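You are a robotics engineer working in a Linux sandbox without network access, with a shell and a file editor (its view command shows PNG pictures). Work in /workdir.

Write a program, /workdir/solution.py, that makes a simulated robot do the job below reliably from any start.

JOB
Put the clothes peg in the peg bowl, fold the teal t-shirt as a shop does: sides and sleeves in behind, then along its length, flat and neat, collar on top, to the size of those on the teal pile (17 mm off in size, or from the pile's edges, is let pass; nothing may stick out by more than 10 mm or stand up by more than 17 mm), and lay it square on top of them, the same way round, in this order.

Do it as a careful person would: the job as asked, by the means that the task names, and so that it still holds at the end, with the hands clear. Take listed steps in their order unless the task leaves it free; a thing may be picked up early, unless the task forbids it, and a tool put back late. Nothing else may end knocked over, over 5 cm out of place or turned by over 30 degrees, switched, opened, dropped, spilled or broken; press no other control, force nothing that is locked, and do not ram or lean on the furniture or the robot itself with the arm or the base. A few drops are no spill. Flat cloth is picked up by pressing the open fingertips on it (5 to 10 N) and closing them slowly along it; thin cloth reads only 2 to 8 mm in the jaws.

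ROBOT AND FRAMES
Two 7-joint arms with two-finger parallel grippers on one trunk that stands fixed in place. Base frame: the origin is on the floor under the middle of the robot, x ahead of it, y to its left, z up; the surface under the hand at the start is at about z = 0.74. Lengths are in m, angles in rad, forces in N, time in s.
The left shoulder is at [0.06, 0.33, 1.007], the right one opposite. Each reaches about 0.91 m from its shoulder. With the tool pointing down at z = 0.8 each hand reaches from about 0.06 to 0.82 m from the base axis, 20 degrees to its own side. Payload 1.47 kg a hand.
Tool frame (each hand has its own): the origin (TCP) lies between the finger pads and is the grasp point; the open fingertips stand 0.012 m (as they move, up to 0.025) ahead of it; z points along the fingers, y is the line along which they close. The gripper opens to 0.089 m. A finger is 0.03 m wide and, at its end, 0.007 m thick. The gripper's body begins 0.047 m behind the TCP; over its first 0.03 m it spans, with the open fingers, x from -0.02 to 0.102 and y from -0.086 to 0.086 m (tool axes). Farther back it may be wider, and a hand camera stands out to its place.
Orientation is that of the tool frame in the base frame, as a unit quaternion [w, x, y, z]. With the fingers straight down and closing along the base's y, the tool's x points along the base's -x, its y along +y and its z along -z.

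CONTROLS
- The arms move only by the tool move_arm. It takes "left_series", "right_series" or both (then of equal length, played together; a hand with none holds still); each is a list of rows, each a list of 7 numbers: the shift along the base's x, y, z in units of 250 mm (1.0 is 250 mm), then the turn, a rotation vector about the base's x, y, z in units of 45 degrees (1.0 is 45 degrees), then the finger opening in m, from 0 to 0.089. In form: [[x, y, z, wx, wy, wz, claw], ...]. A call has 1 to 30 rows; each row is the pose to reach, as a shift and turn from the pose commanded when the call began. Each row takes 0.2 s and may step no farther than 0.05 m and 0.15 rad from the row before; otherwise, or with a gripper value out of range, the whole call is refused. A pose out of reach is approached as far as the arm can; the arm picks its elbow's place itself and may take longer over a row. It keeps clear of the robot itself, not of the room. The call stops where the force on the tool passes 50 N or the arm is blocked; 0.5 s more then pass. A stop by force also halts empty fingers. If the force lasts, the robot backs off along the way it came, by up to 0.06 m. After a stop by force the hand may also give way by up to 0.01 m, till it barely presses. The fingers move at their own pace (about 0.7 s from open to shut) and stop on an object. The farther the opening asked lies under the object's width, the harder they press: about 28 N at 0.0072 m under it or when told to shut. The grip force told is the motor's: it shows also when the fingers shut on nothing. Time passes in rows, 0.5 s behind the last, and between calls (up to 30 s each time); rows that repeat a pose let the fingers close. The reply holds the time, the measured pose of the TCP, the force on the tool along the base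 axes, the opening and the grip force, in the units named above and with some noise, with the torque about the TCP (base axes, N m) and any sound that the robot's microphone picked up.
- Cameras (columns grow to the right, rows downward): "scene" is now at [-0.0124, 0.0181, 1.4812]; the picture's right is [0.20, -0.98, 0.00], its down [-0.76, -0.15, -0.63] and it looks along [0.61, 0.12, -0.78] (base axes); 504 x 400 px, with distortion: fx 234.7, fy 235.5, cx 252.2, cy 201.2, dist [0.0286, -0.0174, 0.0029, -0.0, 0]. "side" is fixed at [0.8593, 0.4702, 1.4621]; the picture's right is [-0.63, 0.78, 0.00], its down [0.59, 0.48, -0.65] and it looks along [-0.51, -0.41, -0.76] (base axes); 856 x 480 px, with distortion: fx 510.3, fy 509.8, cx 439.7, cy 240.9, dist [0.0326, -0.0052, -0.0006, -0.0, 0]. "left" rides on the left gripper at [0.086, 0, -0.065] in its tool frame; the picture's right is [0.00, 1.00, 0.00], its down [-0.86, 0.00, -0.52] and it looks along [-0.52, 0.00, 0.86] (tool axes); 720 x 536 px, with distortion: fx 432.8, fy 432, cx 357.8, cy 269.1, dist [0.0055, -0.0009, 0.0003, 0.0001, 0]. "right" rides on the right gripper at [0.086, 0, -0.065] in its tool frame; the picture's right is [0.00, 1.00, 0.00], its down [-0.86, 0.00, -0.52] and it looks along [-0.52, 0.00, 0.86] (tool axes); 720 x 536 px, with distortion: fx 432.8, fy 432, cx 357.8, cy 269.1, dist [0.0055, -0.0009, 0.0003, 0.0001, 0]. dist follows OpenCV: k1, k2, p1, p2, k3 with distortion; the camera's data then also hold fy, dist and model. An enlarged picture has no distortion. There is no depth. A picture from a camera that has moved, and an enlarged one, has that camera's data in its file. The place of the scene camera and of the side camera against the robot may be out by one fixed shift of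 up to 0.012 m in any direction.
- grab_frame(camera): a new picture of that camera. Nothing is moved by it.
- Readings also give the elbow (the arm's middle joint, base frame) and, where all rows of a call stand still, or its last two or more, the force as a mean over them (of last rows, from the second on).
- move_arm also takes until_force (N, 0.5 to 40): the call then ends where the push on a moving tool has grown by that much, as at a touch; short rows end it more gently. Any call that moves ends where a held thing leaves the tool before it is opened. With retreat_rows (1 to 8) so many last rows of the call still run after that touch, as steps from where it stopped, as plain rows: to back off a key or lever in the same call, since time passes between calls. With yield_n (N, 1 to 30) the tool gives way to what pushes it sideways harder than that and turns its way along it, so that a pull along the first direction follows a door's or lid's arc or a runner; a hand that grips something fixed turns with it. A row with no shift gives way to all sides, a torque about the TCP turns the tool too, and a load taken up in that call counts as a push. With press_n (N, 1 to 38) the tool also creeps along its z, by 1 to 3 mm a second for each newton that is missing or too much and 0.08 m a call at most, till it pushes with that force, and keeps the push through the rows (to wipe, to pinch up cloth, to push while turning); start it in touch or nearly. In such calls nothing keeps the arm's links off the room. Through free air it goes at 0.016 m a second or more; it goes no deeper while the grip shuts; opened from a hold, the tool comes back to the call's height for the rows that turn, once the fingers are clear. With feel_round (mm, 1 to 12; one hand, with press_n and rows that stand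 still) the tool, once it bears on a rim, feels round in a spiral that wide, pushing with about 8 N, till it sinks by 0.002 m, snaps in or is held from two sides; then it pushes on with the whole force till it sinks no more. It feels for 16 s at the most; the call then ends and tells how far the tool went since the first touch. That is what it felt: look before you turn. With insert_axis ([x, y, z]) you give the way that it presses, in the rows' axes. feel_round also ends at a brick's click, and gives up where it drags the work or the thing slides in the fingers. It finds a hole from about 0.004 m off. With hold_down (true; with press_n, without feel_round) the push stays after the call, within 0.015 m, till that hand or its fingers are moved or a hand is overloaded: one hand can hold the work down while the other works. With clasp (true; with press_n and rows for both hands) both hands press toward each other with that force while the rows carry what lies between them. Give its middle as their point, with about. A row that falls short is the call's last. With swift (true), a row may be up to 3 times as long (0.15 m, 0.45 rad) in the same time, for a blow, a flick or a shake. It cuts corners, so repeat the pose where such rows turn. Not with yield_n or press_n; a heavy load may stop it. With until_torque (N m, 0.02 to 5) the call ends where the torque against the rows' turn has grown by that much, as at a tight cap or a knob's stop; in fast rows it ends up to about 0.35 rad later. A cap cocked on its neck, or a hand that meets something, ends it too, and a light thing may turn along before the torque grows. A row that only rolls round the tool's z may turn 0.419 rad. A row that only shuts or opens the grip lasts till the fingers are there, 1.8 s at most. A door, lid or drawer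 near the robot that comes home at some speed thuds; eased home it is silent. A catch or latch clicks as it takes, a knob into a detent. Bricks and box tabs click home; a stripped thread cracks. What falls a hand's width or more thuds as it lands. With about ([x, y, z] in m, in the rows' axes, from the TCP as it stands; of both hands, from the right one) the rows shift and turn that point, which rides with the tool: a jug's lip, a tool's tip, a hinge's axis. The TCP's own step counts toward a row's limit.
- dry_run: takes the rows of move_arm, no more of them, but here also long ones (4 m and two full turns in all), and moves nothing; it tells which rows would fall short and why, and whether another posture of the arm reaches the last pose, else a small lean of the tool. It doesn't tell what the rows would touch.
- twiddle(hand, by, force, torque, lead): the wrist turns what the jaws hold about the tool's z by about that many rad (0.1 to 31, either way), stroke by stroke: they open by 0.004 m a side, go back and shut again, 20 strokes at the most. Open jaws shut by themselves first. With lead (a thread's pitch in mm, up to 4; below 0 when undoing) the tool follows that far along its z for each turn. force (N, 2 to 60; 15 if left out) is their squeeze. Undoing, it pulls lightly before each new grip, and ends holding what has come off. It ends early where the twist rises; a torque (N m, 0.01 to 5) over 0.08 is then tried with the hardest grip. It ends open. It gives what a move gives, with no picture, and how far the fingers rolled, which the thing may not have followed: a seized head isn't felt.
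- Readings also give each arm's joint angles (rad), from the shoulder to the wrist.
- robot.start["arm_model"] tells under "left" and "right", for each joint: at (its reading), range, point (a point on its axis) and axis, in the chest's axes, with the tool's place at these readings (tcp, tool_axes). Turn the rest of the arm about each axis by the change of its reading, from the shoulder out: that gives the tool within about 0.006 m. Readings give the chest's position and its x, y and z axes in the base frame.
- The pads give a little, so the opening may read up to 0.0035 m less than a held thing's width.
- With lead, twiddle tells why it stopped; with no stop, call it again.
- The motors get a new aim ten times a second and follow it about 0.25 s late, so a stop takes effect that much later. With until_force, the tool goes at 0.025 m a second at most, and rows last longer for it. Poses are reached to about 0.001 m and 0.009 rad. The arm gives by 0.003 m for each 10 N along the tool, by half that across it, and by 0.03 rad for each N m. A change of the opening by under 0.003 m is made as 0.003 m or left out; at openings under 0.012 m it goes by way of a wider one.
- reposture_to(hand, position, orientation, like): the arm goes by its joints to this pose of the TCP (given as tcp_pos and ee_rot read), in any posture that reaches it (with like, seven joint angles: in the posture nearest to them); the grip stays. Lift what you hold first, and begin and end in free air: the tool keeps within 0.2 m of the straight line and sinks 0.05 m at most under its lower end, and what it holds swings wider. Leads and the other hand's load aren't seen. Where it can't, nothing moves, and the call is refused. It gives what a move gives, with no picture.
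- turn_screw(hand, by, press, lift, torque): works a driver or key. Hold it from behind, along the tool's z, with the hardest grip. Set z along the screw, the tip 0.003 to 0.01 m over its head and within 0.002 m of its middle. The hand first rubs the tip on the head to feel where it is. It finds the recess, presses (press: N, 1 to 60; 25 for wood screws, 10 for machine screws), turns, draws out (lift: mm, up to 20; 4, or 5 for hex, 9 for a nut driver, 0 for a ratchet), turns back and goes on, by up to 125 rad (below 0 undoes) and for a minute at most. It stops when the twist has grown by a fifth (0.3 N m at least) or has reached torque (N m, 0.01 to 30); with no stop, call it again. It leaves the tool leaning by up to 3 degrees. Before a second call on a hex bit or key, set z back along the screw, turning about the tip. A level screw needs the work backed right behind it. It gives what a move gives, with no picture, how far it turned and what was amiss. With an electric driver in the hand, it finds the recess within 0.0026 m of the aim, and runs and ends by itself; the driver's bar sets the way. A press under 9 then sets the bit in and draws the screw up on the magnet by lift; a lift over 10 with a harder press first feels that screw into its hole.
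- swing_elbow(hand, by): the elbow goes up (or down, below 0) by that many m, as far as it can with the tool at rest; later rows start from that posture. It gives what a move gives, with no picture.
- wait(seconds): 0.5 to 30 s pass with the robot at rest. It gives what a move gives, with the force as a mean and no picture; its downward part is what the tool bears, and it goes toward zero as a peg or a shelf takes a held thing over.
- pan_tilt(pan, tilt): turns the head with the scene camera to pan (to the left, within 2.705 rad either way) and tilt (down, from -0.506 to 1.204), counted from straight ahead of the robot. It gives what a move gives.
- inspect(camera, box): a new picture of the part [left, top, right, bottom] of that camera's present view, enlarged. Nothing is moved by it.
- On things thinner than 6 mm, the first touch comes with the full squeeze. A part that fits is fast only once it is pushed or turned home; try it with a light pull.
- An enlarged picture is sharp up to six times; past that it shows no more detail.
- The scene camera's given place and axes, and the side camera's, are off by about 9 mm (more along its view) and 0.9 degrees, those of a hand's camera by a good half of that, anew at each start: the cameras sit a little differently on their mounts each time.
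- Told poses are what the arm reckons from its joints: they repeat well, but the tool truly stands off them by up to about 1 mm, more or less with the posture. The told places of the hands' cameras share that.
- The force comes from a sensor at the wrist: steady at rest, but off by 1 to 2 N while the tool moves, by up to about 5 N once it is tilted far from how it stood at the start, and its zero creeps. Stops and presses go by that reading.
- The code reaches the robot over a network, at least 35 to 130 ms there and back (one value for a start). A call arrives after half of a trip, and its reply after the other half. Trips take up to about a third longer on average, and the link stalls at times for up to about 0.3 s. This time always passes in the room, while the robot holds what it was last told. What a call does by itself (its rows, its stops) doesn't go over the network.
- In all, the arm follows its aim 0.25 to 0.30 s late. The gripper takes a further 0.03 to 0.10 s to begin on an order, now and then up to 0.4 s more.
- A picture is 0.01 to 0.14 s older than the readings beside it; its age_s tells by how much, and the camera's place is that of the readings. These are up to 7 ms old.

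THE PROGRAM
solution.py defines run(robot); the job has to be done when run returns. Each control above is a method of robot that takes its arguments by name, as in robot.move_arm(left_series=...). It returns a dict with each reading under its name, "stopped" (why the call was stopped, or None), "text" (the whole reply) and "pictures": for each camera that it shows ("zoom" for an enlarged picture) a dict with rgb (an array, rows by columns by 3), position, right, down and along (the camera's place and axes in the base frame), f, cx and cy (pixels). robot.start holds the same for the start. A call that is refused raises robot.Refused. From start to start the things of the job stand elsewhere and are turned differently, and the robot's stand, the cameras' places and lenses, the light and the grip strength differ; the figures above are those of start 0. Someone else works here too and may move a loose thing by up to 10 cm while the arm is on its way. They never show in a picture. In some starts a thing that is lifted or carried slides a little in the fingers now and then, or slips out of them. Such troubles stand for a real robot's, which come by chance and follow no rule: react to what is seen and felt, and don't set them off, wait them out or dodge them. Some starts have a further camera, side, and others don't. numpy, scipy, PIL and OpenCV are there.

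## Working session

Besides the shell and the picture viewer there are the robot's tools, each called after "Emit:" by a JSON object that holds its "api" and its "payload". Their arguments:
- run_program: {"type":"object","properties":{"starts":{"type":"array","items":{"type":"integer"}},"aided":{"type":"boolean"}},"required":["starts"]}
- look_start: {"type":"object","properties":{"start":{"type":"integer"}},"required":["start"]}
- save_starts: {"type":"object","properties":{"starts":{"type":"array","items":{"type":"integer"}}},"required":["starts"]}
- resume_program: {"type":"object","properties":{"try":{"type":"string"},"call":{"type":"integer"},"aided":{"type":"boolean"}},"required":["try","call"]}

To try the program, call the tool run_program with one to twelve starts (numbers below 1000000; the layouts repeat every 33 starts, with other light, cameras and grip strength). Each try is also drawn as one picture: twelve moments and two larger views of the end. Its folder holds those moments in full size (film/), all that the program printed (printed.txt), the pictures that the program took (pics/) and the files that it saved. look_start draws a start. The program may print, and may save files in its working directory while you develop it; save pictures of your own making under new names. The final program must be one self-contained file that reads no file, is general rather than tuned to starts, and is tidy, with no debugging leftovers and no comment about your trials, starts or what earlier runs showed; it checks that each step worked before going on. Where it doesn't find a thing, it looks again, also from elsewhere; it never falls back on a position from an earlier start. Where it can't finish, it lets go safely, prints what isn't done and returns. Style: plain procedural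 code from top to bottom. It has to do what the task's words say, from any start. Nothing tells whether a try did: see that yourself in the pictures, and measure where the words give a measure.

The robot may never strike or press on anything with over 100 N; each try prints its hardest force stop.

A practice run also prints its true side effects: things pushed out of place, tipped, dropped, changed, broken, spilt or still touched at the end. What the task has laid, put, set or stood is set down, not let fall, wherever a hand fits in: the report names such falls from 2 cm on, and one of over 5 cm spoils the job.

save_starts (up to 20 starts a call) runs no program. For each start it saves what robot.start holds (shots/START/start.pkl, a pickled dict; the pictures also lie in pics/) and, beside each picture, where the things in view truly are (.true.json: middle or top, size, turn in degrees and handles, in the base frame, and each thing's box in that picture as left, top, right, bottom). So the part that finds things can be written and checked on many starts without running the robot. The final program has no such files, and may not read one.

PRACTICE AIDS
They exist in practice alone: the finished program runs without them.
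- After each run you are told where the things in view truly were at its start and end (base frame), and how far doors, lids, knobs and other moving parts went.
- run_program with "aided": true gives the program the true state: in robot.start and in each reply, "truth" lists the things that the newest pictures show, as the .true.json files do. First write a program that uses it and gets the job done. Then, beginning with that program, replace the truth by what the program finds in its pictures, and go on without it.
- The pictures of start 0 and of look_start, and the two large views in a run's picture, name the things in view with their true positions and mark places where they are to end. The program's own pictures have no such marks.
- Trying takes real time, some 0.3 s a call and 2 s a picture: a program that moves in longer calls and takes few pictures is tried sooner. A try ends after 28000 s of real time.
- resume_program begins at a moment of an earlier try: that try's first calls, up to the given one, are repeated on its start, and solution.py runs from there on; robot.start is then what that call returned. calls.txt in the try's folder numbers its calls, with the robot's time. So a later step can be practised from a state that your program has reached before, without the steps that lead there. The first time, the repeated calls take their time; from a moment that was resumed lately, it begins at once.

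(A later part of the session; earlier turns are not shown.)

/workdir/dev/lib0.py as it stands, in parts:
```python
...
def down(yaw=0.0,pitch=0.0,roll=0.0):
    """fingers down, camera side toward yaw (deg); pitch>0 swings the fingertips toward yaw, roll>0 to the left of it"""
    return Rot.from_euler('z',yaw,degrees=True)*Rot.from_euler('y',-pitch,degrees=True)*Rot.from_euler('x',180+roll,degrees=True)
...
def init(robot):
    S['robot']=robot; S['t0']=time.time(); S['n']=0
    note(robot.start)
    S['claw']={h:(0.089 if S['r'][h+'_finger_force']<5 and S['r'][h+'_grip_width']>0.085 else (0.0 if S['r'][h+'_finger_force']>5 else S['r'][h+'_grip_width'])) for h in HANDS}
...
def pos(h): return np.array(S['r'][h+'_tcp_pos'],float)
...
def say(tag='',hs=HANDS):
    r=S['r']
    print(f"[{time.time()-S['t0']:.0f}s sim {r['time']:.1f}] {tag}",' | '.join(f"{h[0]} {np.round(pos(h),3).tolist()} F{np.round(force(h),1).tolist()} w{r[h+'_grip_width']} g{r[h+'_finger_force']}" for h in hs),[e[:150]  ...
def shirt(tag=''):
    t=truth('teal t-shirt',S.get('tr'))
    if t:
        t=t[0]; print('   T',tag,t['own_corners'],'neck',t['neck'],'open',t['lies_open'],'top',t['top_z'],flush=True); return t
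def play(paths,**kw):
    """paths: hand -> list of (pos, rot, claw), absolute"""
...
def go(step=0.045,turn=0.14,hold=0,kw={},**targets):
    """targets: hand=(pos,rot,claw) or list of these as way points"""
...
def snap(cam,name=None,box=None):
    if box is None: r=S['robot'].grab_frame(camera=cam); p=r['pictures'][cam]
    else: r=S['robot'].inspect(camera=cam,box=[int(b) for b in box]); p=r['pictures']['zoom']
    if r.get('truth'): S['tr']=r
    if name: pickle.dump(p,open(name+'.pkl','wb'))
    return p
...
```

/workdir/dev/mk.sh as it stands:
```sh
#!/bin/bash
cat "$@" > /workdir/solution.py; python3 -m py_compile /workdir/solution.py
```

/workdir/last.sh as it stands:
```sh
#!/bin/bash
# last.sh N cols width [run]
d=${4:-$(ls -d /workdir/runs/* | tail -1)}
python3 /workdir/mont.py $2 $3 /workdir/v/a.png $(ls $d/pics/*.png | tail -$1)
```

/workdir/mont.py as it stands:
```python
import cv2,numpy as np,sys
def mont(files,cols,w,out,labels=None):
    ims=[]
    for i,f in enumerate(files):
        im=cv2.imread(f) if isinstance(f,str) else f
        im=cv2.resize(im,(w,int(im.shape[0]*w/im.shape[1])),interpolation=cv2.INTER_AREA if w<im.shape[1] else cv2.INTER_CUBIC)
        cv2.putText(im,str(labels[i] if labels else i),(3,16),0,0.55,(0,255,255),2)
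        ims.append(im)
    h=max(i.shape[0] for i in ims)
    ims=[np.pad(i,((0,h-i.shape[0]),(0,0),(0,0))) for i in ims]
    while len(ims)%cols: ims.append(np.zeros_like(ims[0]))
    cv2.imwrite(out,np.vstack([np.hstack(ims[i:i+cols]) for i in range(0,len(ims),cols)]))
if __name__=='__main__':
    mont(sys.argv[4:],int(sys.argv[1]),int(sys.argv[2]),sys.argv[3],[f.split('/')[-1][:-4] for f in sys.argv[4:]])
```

```bash
cd /workdir; d=$(ls -d runs/* | tail -1); cut -c1-250 $d/log.txt; tail -1 $d/calls.txt; ./last.sh 6 3 560
```

```text
[0s sim 48.7] start l [0.55, 0.1, 1.2] F[-0.8, -1.2, -0.2] w0.0884 g0.0 | r [0.4, -0.3, 1.0] F[-0.2, 0.2, -0.5] w0.0396 g0.1 ['taken']
[3s sim 53.7] near l [0.564, 0.021, 0.778] F[0.1, -0.3, 0.4] w0.04 g0.1 | r [0.358, -0.097, 0.778] F[-0.1, 0.2, -0.3] w0.0396 g0.0 
[8s sim 55.2] touch l [0.564, 0.021, 0.767] F[0.4, 0.3, 1.1] w0.04 g0.1 ["stopped in row 2 (left hand): the force on the tool changed by as much as was asked; the commanded pose now lies on the row's line, as far along as th"]
[13s sim 56.6] touch r [0.359, -0.097, 0.768] F[0.1, -0.5, 1.9] w0.0392 g0.1 ["stopped in row 2 (right hand): the force on the tool changed by as much as was asked; the commanded pose now lies on the row's line, as far along as t"]
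[35s sim 62.2] pinch l [0.564, 0.021, 0.767] F[-0.3, 0.6, 5.1] w0.004 g8.2 | r [0.358, -0.096, 0.768] F[-0.9, 1.6, 5.2] w0.0036 g28.3 
[53s sim 65.7] up l [0.6, 0.2, 1.216] F[-0.2, -0.4, -0.6] w0.0036 g7.7 | r [0.6, -0.06, 1.218] F[-0.3, 0.2, -0.8] w0.0036 g27.9 
   T  [[0.614, -0.084, 1.201], [0.606, 0.202, 1.191], [0.611, 0.228, 0.851], [0.613, -0.011, 0.892]] neck [0.602, 0.064, 0.793] open 0.15 top 1.209
[56s sim 66.5] str l [0.599, 0.21, 1.216] F[-0.4, -1.2, -0.1] w0.0036 g7.0 | r [0.599, -0.061, 1.218] F[-0.6, 1.2, -0.6] w0.0036 g28.1 
[59s sim 67.3] str l [0.6, 0.22, 1.216] F[-0.1, -2.1, -0.6] w0.004 g7.6 | r [0.599, -0.06, 1.218] F[-0.3, 2.0, -0.8] w0.0036 g28.2 
   T  [[0.614, -0.084, 1.201], [0.606, 0.221, 1.19], [0.607, 0.25, 0.851], [0.615, -0.03, 0.892]] neck [0.601, 0.072, 0.795] open 0.14 top 1.208
[83s sim 73.2] laid l [0.36, 0.216, 0.775] F[0.0, -2.0, 0.1] w0.0036 g7.6 | r [0.361, -0.061, 0.776] F[0.3, 1.9, 1.2] w0.0036 g27.4 
[92s sim 75.6] off l [0.349, 0.226, 0.856] F[-0.1, 0.5, -0.3] w0.0396 g0.0 | r [0.35, -0.071, 0.855] F[-0.6, -0.1, 0.1] w0.0396 g0.1 
   T  [[0.373, -0.085, 0.758], [0.367, 0.205, 0.751], [0.671, 0.302, 0.747], [0.64, -0.06, 0.754]] neck [0.735, 0.061, 0.747] open 0.79 top 0.767
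49 80.4 s grab_frame
```

View /workdir/v/a.png

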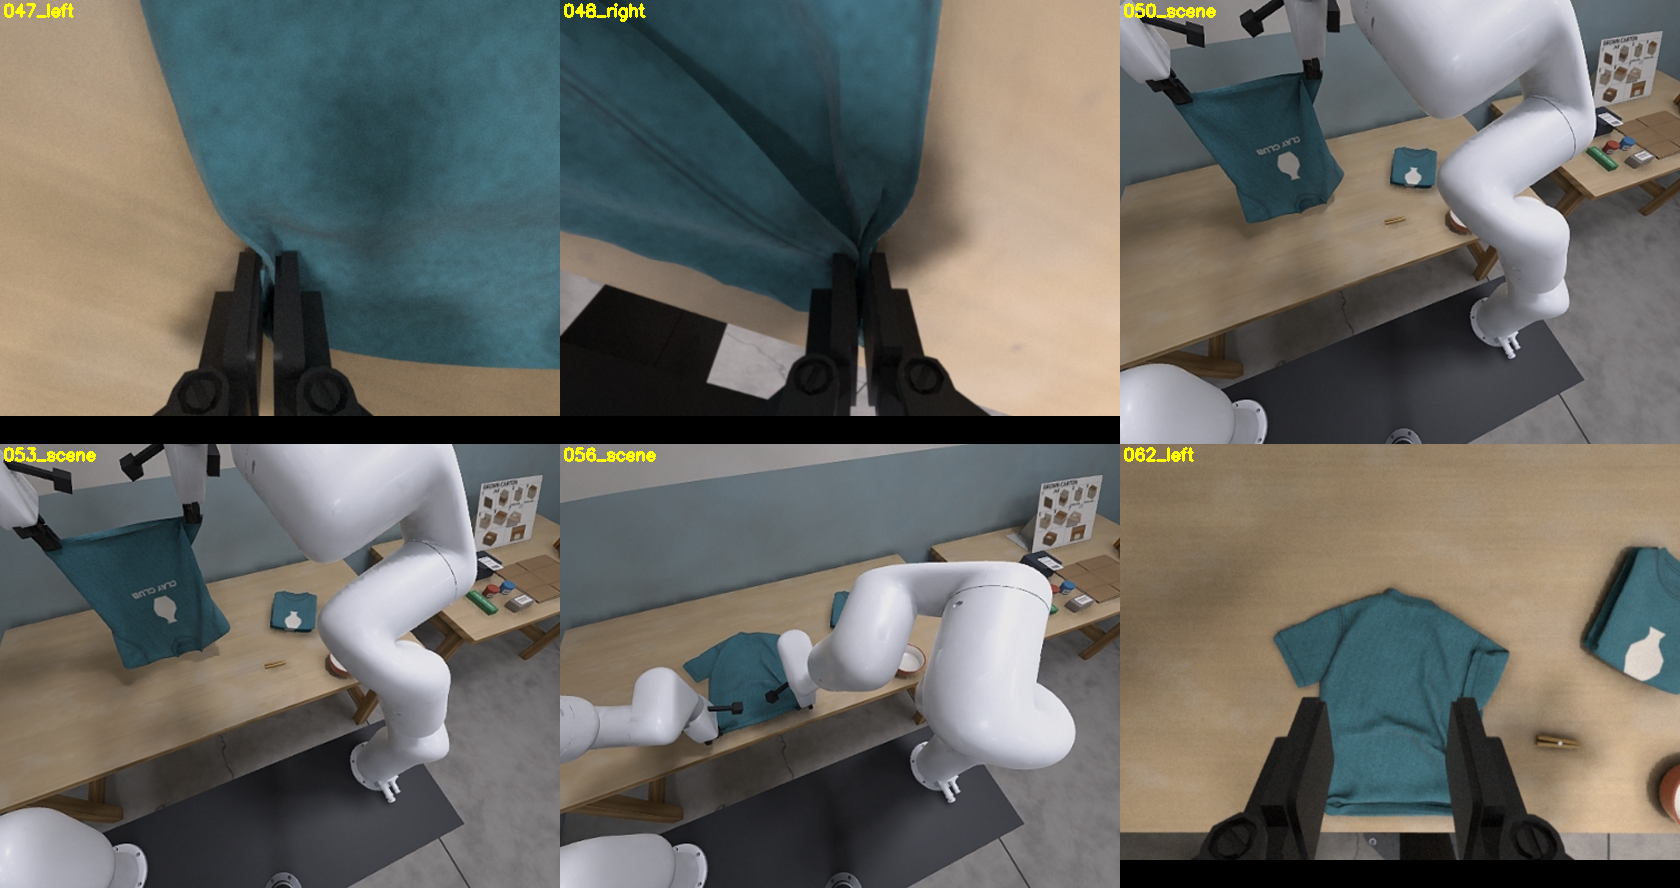

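```bash
cd /workdir
d=runs/013_start58; python3 top.py v/a.png 0.28 0.82 -0.2 0.36 0.745 800 1 $(ls $d/pics/*left.png | tail -1)
```

```text
(no output)
```

View /workdir/v/a.png

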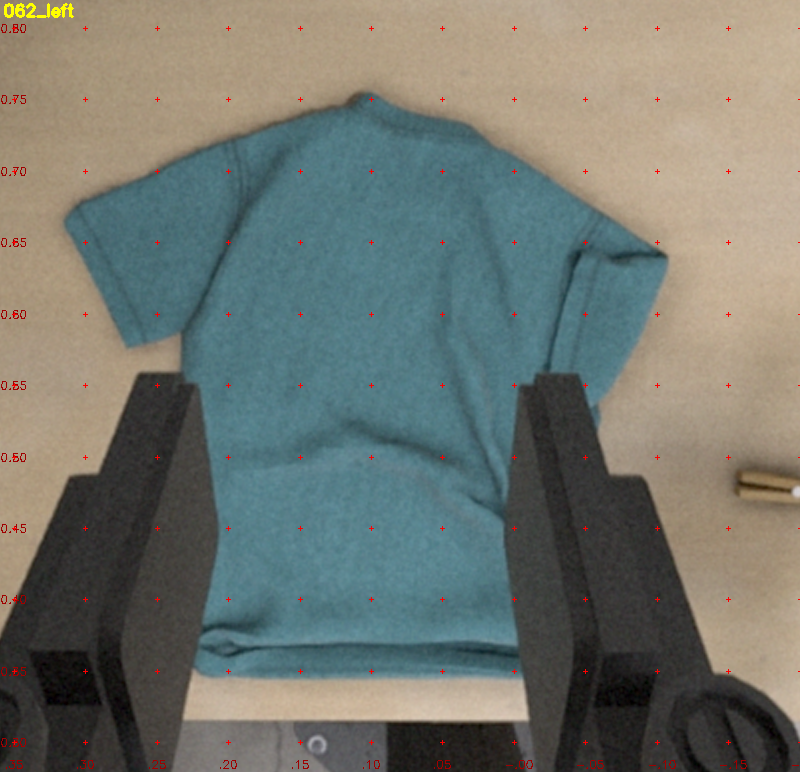

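```bash
cd /workdir; cat >> dev/lib0.py <<'E'
def unit(a): return np.array([np.cos(np.radians(a)),np.sin(np.radians(a)),0])
def tilt(dirn,deg,r):
    """swing the fingertips toward the horizontal direction dirn"""
    return Rot.from_rotvec(np.radians(deg)*np.array([dirn[1],-dirn[0],0]))*r
def edge_pinch(h,edge,inw,yaw=None,bite=0.022,width=0.04,n=5,z0=0.772):
    """edge: point on the cloth's edge; inw: heading (deg) into the cloth. The inner finger stands still."""
    u=unit(inw); e=np.array([edge[0],edge[1],0])
    if yaw is None: yaw=(inw+90+90)%180-90
    r=down(yaw); c=e+u*(bite-width/2)
    go(**{h:[(c+[0,0,0.83],r,width),(c+[0,0,z0],)]})
    p=pos(h); rows=[(p,r,width)]*3
    ws=np.linspace(width,0,5)[1:]
    rows+=[(p+u*(width-max(w,0.004))/2,r,w) for w in ws]
    play({h:rows},press_n=n); say('pinch',[h])
    return r
def arc(p0,p1,n=8,flat=0.8):
    p0=np.array(p0,float); p1=np.array(p1,float); R=np.linalg.norm((p1-p0)[:2])/2
    return [p0+(p1-p0)*(1-np.cos(a))/2+[0,0,flat*R*np.sin(a)] for a in np.linspace(0,np.pi,n+1)[1:]]
def fold(h,edge,inw,land,yaw=None,bite=0.022,lean_end=30,zend=0.775,flat=0.7,turn=0,**k):
    """land: where the edge is to end"""
    r=edge_pinch(h,edge,inw,yaw,bite,**k)
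    v=np.array([land[0]-edge[0],land[1]-edge[1],0]); v/=np.linalg.norm(v)
    tip0=pos(h)+r.apply([0,0,0.024]); tip1=np.array([land[0],land[1],zend-0.024])-v*bite
    pts=arc(tip0,tip1,8,flat); way=[]
    for i,t in enumerate(pts):
        rr=tilt(-v,lean_end*(i+1)/len(pts),Rot.from_euler('z',turn*(i+1)/len(pts),degrees=True)*r); way.append((t-rr.apply([0,0,0.024]),rr,0))
    go(**{h:way},step=0.035); say('over',[h])
    p=pos(h)
    go(**{h:[(p+[0,0,0.003],None,0.02),(p+v*0.01+[0,0,0.006],),(p+v*0.04+[0,0,0.03],),(p+v*0.05+[0,0,0.09],r)]}); say('off',[h])
def view(h,c,z=1.2,tag=''):
    go(**{h:([c[0]-0.05,c[1],z],down(0,31),0.089)},step=0.12,turn=0.3,kw=dict(swift=True)); p=snap(h); shirt(tag); return p
E
cat > dev/e3.py <<'E'
def run(robot):
    init(robot); say('start')
    C=[0.54,0.07]
    view('left',C)
    fold('left',(0.622,0.292),-65,(0.622,0.035),turn=-50); view('left',C); snap('side')
    fold('left',(0.365,0.22),-90,(0.365,0.107)); view('left',C); snap('side')
E
dev/mk.sh dev/lib0.py dev/e3.py
```

```text
(no output)
```

Emit:
{"api": "resume_program", "payload": {"try": "runs/013_start58", "call": 49, "aided": true}}

```text
start 58: the program ran to its end; ended at 109 s after 16 calls; force stops 0; side effects: none; picture: runs/014_start58/film.png
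truly, at the start (base frame, m): clothes peg middle [0.476, -0.195, 0.746], turned -96.0 degrees; peg bowl middle [0.387, -0.428, 0.763], turned 103.0 degrees; teal t-shirt middle [0.549, 0.022, 0.766], its own corners (two of the hem, then the upper outer ends) [[0.564, 0.011, 0.741], [0.546, 0.075, 0.741], [0.534, 0.116, 0.745], [0.594, -0.066, 0.741]], the middle of its top edge [0.577, 0.133, 0.741], 24% lying open
truly, at the end (base frame, m): clothes peg middle [0.476, -0.195, 0.746], turned -96.0 degrees; peg bowl middle [0.387, -0.428, 0.763], turned 103.0 degrees; teal t-shirt middle [0.536, 0.052, 0.748], its own corners (two of the hem, then the upper outer ends) [[0.365, -0.083, 0.759], [0.35, 0.121, 0.749], [0.646, 0.027, 0.757], [0.639, -0.06, 0.754]], the middle of its top edge [0.738, 0.053, 0.742], 61% lying open; folded teal t-shirt middle [0.695, -0.362, 0.771], turned -117.0 degrees; folded teal t-shirt middle [0.703, -0.358, 0.75], turned -119.0 degrees
```

```bash
cd /workdir; d=$(ls -d runs/* | tail -1); cut -c1-250 $d/log.txt; tail -1 $d/calls.txt; python3 top.py v/a.png 0.28 0.82 -0.16 0.36 0.745 560 3 $(ls $d/pics/*left.png | tail -3)
```

```text
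[0s sim 80.4] start l [0.6, 0.09, 1.25] F[-1.1, -0.5, 0.1] w0.0396 g0.0 | r [0.4, -0.3, 1.0] F[-0.2, 0.3, -0.2] w0.0396 g0.1 ['taken']
   T  [[0.373, -0.085, 0.758], [0.367, 0.205, 0.751], [0.671, 0.302, 0.747], [0.64, -0.06, 0.754]] neck [0.735, 0.061, 0.747] open 0.79 top 0.767
[9s sim 87.4] pinch l [0.631, 0.274, 0.767] F[-0.7, 1.2, 4.2] w0.004 g10.3 
[21s sim 91.4] over l [0.621, 0.045, 0.77] F[-0.6, -0.3, 2.2] w0.0036 g9.6 
[26s sim 95.0] off l [0.621, -0.005, 0.859] F[0.0, 0.4, -0.4] w0.0196 g0.0 
   T  [[0.371, -0.085, 0.758], [0.375, 0.191, 0.755], [0.647, 0.027, 0.757], [0.639, -0.06, 0.754]] neck [0.738, 0.053, 0.742] open 0.62 top 0.774
[38s sim 101.9] pinch l [0.366, 0.2, 0.768] F[0.3, 2.1, 6.1] w0.0029 g10.0 
[49s sim 104.9] over l [0.364, 0.118, 0.77] F[-0.5, -0.1, 0.7] w0.0023 g9.5 
[55s sim 106.9] off l [0.364, 0.069, 0.86] F[0.3, 0.2, 0.2] w0.0196 g0.1 
   T  [[0.365, -0.083, 0.759], [0.35, 0.121, 0.749], [0.646, 0.027, 0.757], [0.639, -0.06, 0.754]] neck [0.738, 0.053, 0.742] open 0.61 top 0.775
65 108.5 s grab_frame
```

View /workdir/v/a.png

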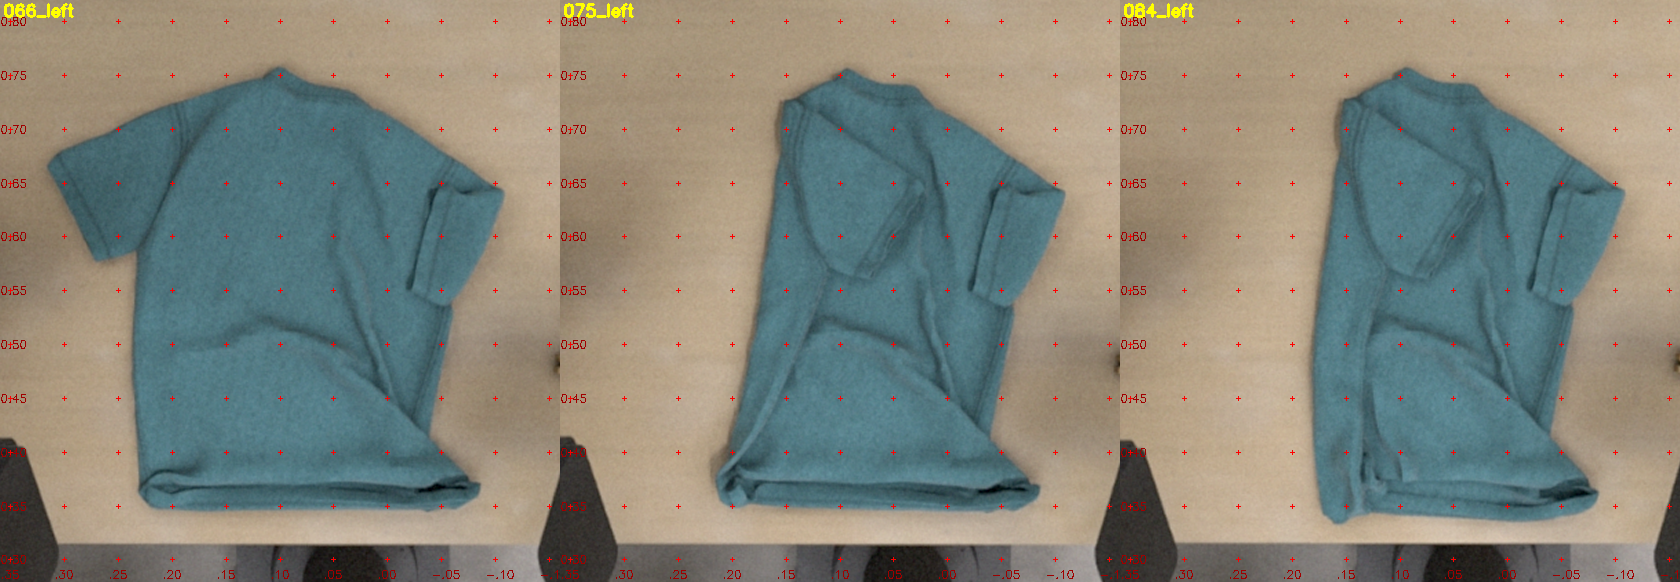

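```bash
cd /workdir; ls; ls dev runs; cat dev/lib0.py
```

```text
__pycache__
dev
last.sh
mont.py
pics
runs
shots
show.py
solution.py
start0
top.py
v
dev:
e1.py
e2.py
e3.py
e4.py
e5.py
lay.py
lib0.py
mk.sh

runs:
003_start3
004_start4
005_start4
006_start4
007_start4
008_start4
009_start4
010_start11
010_start13
010_start26
010_start4
011_start25
011_start58
012_start58
013_start58
014_start58
import time, json, pickle
import numpy as np, cv2
from scipy.spatial.transform import Rotation as Rot
HANDS=('left','right')
S={}
def rot_of(q): return Rot.from_quat([q[1],q[2],q[3],q[0]])
def down(yaw=0.0,pitch=0.0,roll=0.0):
    """fingers down, camera side toward yaw (deg); pitch>0 swings the fingertips toward yaw, roll>0 to the left of it"""
    return Rot.from_euler('z',yaw,degrees=True)*Rot.from_euler('y',-pitch,degrees=True)*Rot.from_euler('x',180+roll,degrees=True)
def quat(r):
    q=r.as_quat(); return [float(q[3]),*map(float,q[:3])]
def repost(h,p,r,like=(0,0,0,1.4,0,1.4,0)):
    return note(S['robot'].reposture_to(hand=h,position=[float(x) for x in p],orientation=quat(r),like=list(like)))
def extra(r):
    return [l for l in r['text'].split('\n') if not l.startswith(('time','left_','right_','chest','head'))]
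def init(robot):
    S['robot']=robot; S['t0']=time.time(); S['n']=0
    note(robot.start)
    S['claw']={h:(0.089 if S['r'][h+'_finger_force']<5 and S['r'][h+'_grip_width']>0.085 else (0.0 if S['r'][h+'_finger_force']>5 else S['r'][h+'_grip_width'])) for h in HANDS}
def note(r):
    if 'left_tcp_pos' in r: S['r']=r
    if r.get('truth'): S['tr']=r
    return r
def pos(h): return np.array(S['r'][h+'_tcp_pos'],float)
def ori(h): return rot_of(S['r'][h+'_ee_rot'])
def force(h): return np.array(S['r'][h+'_contact_force'],float)
def say(tag='',hs=HANDS):
    r=S['r']
    print(f"[{time.time()-S['t0']:.0f}s sim {r['time']:.1f}] {tag}",' | '.join(f"{h[0]} {np.round(pos(h),3).tolist()} F{np.round(force(h),1).tolist()} w{r[h+'_grip_width']} g{r[h+'_finger_force']}" for h in hs),[e[:150] for e in extra(r) if 'joints allow' not in e] or '',flush=True)
def shirt(tag=''):
    t=truth('teal t-shirt',S.get('tr'))
    if t:
        t=t[0]; print('   T',tag,t['own_corners'],'neck',t['neck'],'open',t['lies_open'],'top',t['top_z'],flush=True); return t
def play(paths,**kw):
    """paths: hand -> list of (pos, rot, claw), absolute"""
    n=max(len(p) for p in paths.values())
    for a in range(0,n,30):
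        args={}
        for h,p in paths.items():
            p=p+[p[-1]]*(n-len(p))
            p0,r0=pos(h),ori(h)
            args[h+'_series']=[[*map(float,(np.array(q)-p0)/0.25),*map(float,(r*r0.inv()).as_rotvec()/(np.pi/4)),float(c)] for q,r,c in p[a:a+30]]
            S['claw'][h]=p[min(a+29,n-1)][2]
        r=note(S['robot'].move_arm(**args,**kw))
        if r['stopped']: break
    return r
def line(p0,r0,p1,r1,c,n):
    v=(r1*r0.inv()).as_rotvec()
    return [(p0+(p1-p0)*k/n,Rot.from_rotvec(v*k/n)*r0,c) for k in range(1,n+1)]
def go(step=0.045,turn=0.14,hold=0,kw={},**targets):
    """targets: hand=(pos,rot,claw) or list of these as way points"""
    ways={h:(t if isinstance(t,list) else [t]) for h,t in targets.items()}
    cur={h:(pos(h),ori(h),S['claw'][h]) for h in ways}
    paths={h:[] for h in ways}
    for i in range(max(len(w) for w in ways.values())):
        nxt={}
        n=1
        for h,w in ways.items():
            t=w[min(i,len(w)-1)]
            t=tuple(t)+(None,)*(3-len(t))
            nxt[h]=(cur[h][0] if t[0] is None else np.array(t[0],float),cur[h][1] if t[1] is None else t[1],cur[h][2] if t[2] is None else t[2])
            n=max(n,int(np.ceil(np.linalg.norm(nxt[h][0]-cur[h][0])/step)),int(np.ceil((nxt[h][1]*cur[h][1].inv()).magnitude()/turn)))
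        for h in ways:
            paths[h]+=line(cur[h][0],cur[h][1],nxt[h][0],nxt[h][1],nxt[h][2],n)
        cur=nxt
    for h in ways: paths[h]+=[paths[h][-1]]*hold
    return play(paths,**kw)
def snap(cam,name=None,box=None):
    if box is None: r=S['robot'].grab_frame(camera=cam); p=r['pictures'][cam]
    else: r=S['robot'].inspect(camera=cam,box=[int(b) for b in box]); p=r['pictures']['zoom']
    if r.get('truth'): S['tr']=r
    if name: pickle.dump(p,open(name+'.pkl','wb'))
    return p
def project(p,X):
    X=np.asarray(X,float)-p['position']
    z=X@p['along']; x=X@p['right']/z; y=X@p['down']/z
    if p.get('dist') is not None:
        k1,k2,p1,p2,k3=p['dist']; r2=x*x+y*y; g=1+k1*r2+k2*r2*r2+k3*r2**3
        x,y=x*g+2*p1*x*y+p2*(r2+2*x*x),y*g+p1*(r2+2*y*y)+2*p2*x*y
    return np.stack([p['cx']+p['f']*x,p['cy']+p.get('fy',p['f'])*y],-1)
def rays(p,uv):
    uv=np.asarray(uv,float).reshape(-1,1,2)
    K=np.array([[p['f'],0,p['cx']],[0,p.get('fy',p['f']),p['cy']],[0,0,1]])
    d=np.array(p['dist'],float) if p.get('dist') is not None else np.zeros(5)
    xy=cv2.undistortPoints(uv,K,d).reshape(-1,2)
    return xy[:,:1]*p['right']+xy[:,1:]*p['down']+p['along']
def on_plane(p,uv,z):
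    d=rays(p,uv); return p['position']+d*((z-p['position'][2])/d[:,2:])
def box_of(p,pts):
    uv=project(p,pts); h,w=p['rgb'].shape[:2]
    return [max(0,uv[:,0].min()),max(0,uv[:,1].min()),min(w,uv[:,0].max()),min(h,uv[:,1].max())]
def truth(name,r=None):
    return [t for t in (r or S['r']).get('truth',[]) if t['name']==name]
def zoom(cam,c,r,z=0.75,name=None):
    p=S.get('pic_'+cam) or snap(cam)
    return snap(cam,name,box_of(p,[[c[0]+a,c[1]+b,z] for a in(-r,r) for b in(-r,r)]))
def lookdown(h,c,z=1.15,claw=0.089):
    go(**{h:([c[0]+0.04,c[1],z],down(0,31),claw)})
def heap_frame():
    ref=np.array([[0.598,0.294],[0.544,0.332],[0.509,0.356],[0.669,0.252],[0.532,0.397]])
    t=truth('teal t-shirt',S['tr'])[0]; cur=np.array(t['own_corners']+[t['neck']])[:,:2]
    a=(ref-ref.mean(0))@[1,1j]; b=(cur-cur.mean(0))@[1,1j]; w=(b*a.conj()).sum(); w/=abs(w)
    def f(p):
        z=((np.array(p)-ref.mean(0))@[1,1j])*w; return cur.mean(0)+[z.real,z.imag]
    return f,np.degrees(np.angle(w))
def pinch(h,xy,yaw,width=0.035,n=5,z=0.79,pitch=0):
    r=down(yaw,pitch); ax=r.apply([0,0,1]); tip=np.array([xy[0],xy[1],0.742])
    go(**{h:[(tip-ax*0.12,r,width),(tip-ax*(z-0.742),)]}); say('near',[h])
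    go(**{h:(tip,)},step=0.02,kw=dict(until_force=2.5)); say('touch',[h])
    go(**{h:(None,None,0)},kw=dict(press_n=n)); say('pinch',[h])
import os,re,builtins
START=int(re.findall(r'start(\d+)',os.getcwd())[0]) if 'start' in os.getcwd() else 0
def print(*a,**k):
    if 'runs' not in os.getcwd(): return builtins.print(*a,**k)
    with open('log.txt','a') as f: builtins.print(*a,file=f)
def pinch2(pts,n=5,z=0.785):
    """pts: hand -> (xy,yaw,pitch,width)"""
    T={h:(np.array([*v[0][:2],0.742]),down(v[1],v[2]),v[3]) for h,v in pts.items()}
    ax={h:T[h][1].apply([0,0,1]) for h in T}
    go(**{h:[(T[h][0]-ax[h]*0.03+[0,0,0.08],T[h][1],T[h][2]),(T[h][0]-ax[h]*0.024+[0,0,0.012],)] for h in T}); say('near')
    for h in T:
        go(**{h:(pos(h)-[0,0,0.03],)},step=0.015,kw=dict(until_force=2.5)); say('touch',[h])
    go(**{h:(None,None,0) for h in T},kw=dict(press_n=n)); say('pinch')
SH={'left':np.array([0.06,0.33,1.007]),'right':np.array([0.06,-0.33,1.007])}
def wrist_dist(h,p,r):
    z=r.apply([0,0,1]); v=np.asarray(p)-0.247*z-SH[h]; a=v@z; b=np.linalg.norm(v-a*z)
    return np.hypot(a,b-0.076)
def lean(h,p,yaw,lim=0.62,mx=80):
    d=np.asarray(p)[:2]-SH[h][:2]; d/=np.linalg.norm(d)
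    for t in range(0,mx+1,2):
        r=Rot.from_rotvec(np.radians(t)*np.array([d[1],-d[0],0]))*down(yaw)
        if wrist_dist(h,p,r)<lim: break
    return r
def P(h,p,yaw,claw=None): return (np.array(p,float),lean(h,p,yaw),claw)
def stretch(h='left',n=8,d=0.01,df=2.0):
    o='right' if h=='left' else 'left'
    u=pos(h)-pos(o); u/=np.linalg.norm(u); f0=(force(h)-force(o))@u
    for i in range(n):
        go(**{h:(pos(h)+d*u,)}); say('str')
        if (force(h)-force(o))@u<f0-df: break
    return np.linalg.norm(pos(h)-pos(o))
def unit(a): return np.array([np.cos(np.radians(a)),np.sin(np.radians(a)),0])
def tilt(dirn,deg,r):
    """swing the fingertips toward the horizontal direction dirn"""
    return Rot.from_rotvec(np.radians(deg)*np.array([dirn[1],-dirn[0],0]))*r
def edge_pinch(h,edge,inw,yaw=None,bite=0.022,width=0.04,n=5,z0=0.772):
    """edge: point on the cloth's edge; inw: heading (deg) into the cloth. The inner finger stands still."""
    u=unit(inw); e=np.array([edge[0],edge[1],0])
    if yaw is None: yaw=(inw+90+90)%180-90
    r=down(yaw); c=e+u*(bite-width/2)
    go(**{h:[(c+[0,0,0.83],r,width),(c+[0,0,z0],)]})
    p=pos(h); rows=[(p,r,width)]*3
    ws=np.linspace(width,0,5)[1:]
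    rows+=[(p+u*(width-max(w,0.004))/2,r,w) for w in ws]
    play({h:rows},press_n=n); say('pinch',[h])
    return r
def arc(p0,p1,n=8,flat=0.8):
    p0=np.array(p0,float); p1=np.array(p1,float); R=np.linalg.norm((p1-p0)[:2])/2
    return [p0+(p1-p0)*(1-np.cos(a))/2+[0,0,flat*R*np.sin(a)] for a in np.linspace(0,np.pi,n+1)[1:]]
def fold(h,edge,inw,land,yaw=None,bite=0.022,lean_end=30,zend=0.775,flat=0.7,turn=0,**k):
    """land: where the edge is to end"""
    r=edge_pinch(h,edge,inw,yaw,bite,**k)
    v=np.array([land[0]-edge[0],land[1]-edge[1],0]); v/=np.linalg.norm(v)
    tip0=pos(h)+r.apply([0,0,0.024]); tip1=np.array([land[0],land[1],zend-0.024])-v*bite
    pts=arc(tip0,tip1,8,flat); way=[]
    for i,t in enumerate(pts):
        rr=tilt(-v,lean_end*(i+1)/len(pts),Rot.from_euler('z',turn*(i+1)/len(pts),degrees=True)*r); way.append((t-rr.apply([0,0,0.024]),rr,0))
    go(**{h:way},step=0.035); say('over',[h])
    p=pos(h)
    go(**{h:[(p+[0,0,0.003],None,0.02),(p+v*0.01+[0,0,0.006],),(p+v*0.04+[0,0,0.03],),(p+v*0.05+[0,0,0.09],r)]}); say('off',[h])
def view(h,c,z=1.2,tag=''):
    go(**{h:([c[0]-0.05,c[1],z],down(0,31),0.089)},step=0.12,turn=0.3,kw=dict(swift=True)); p=snap(h); shirt(tag); return p
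```

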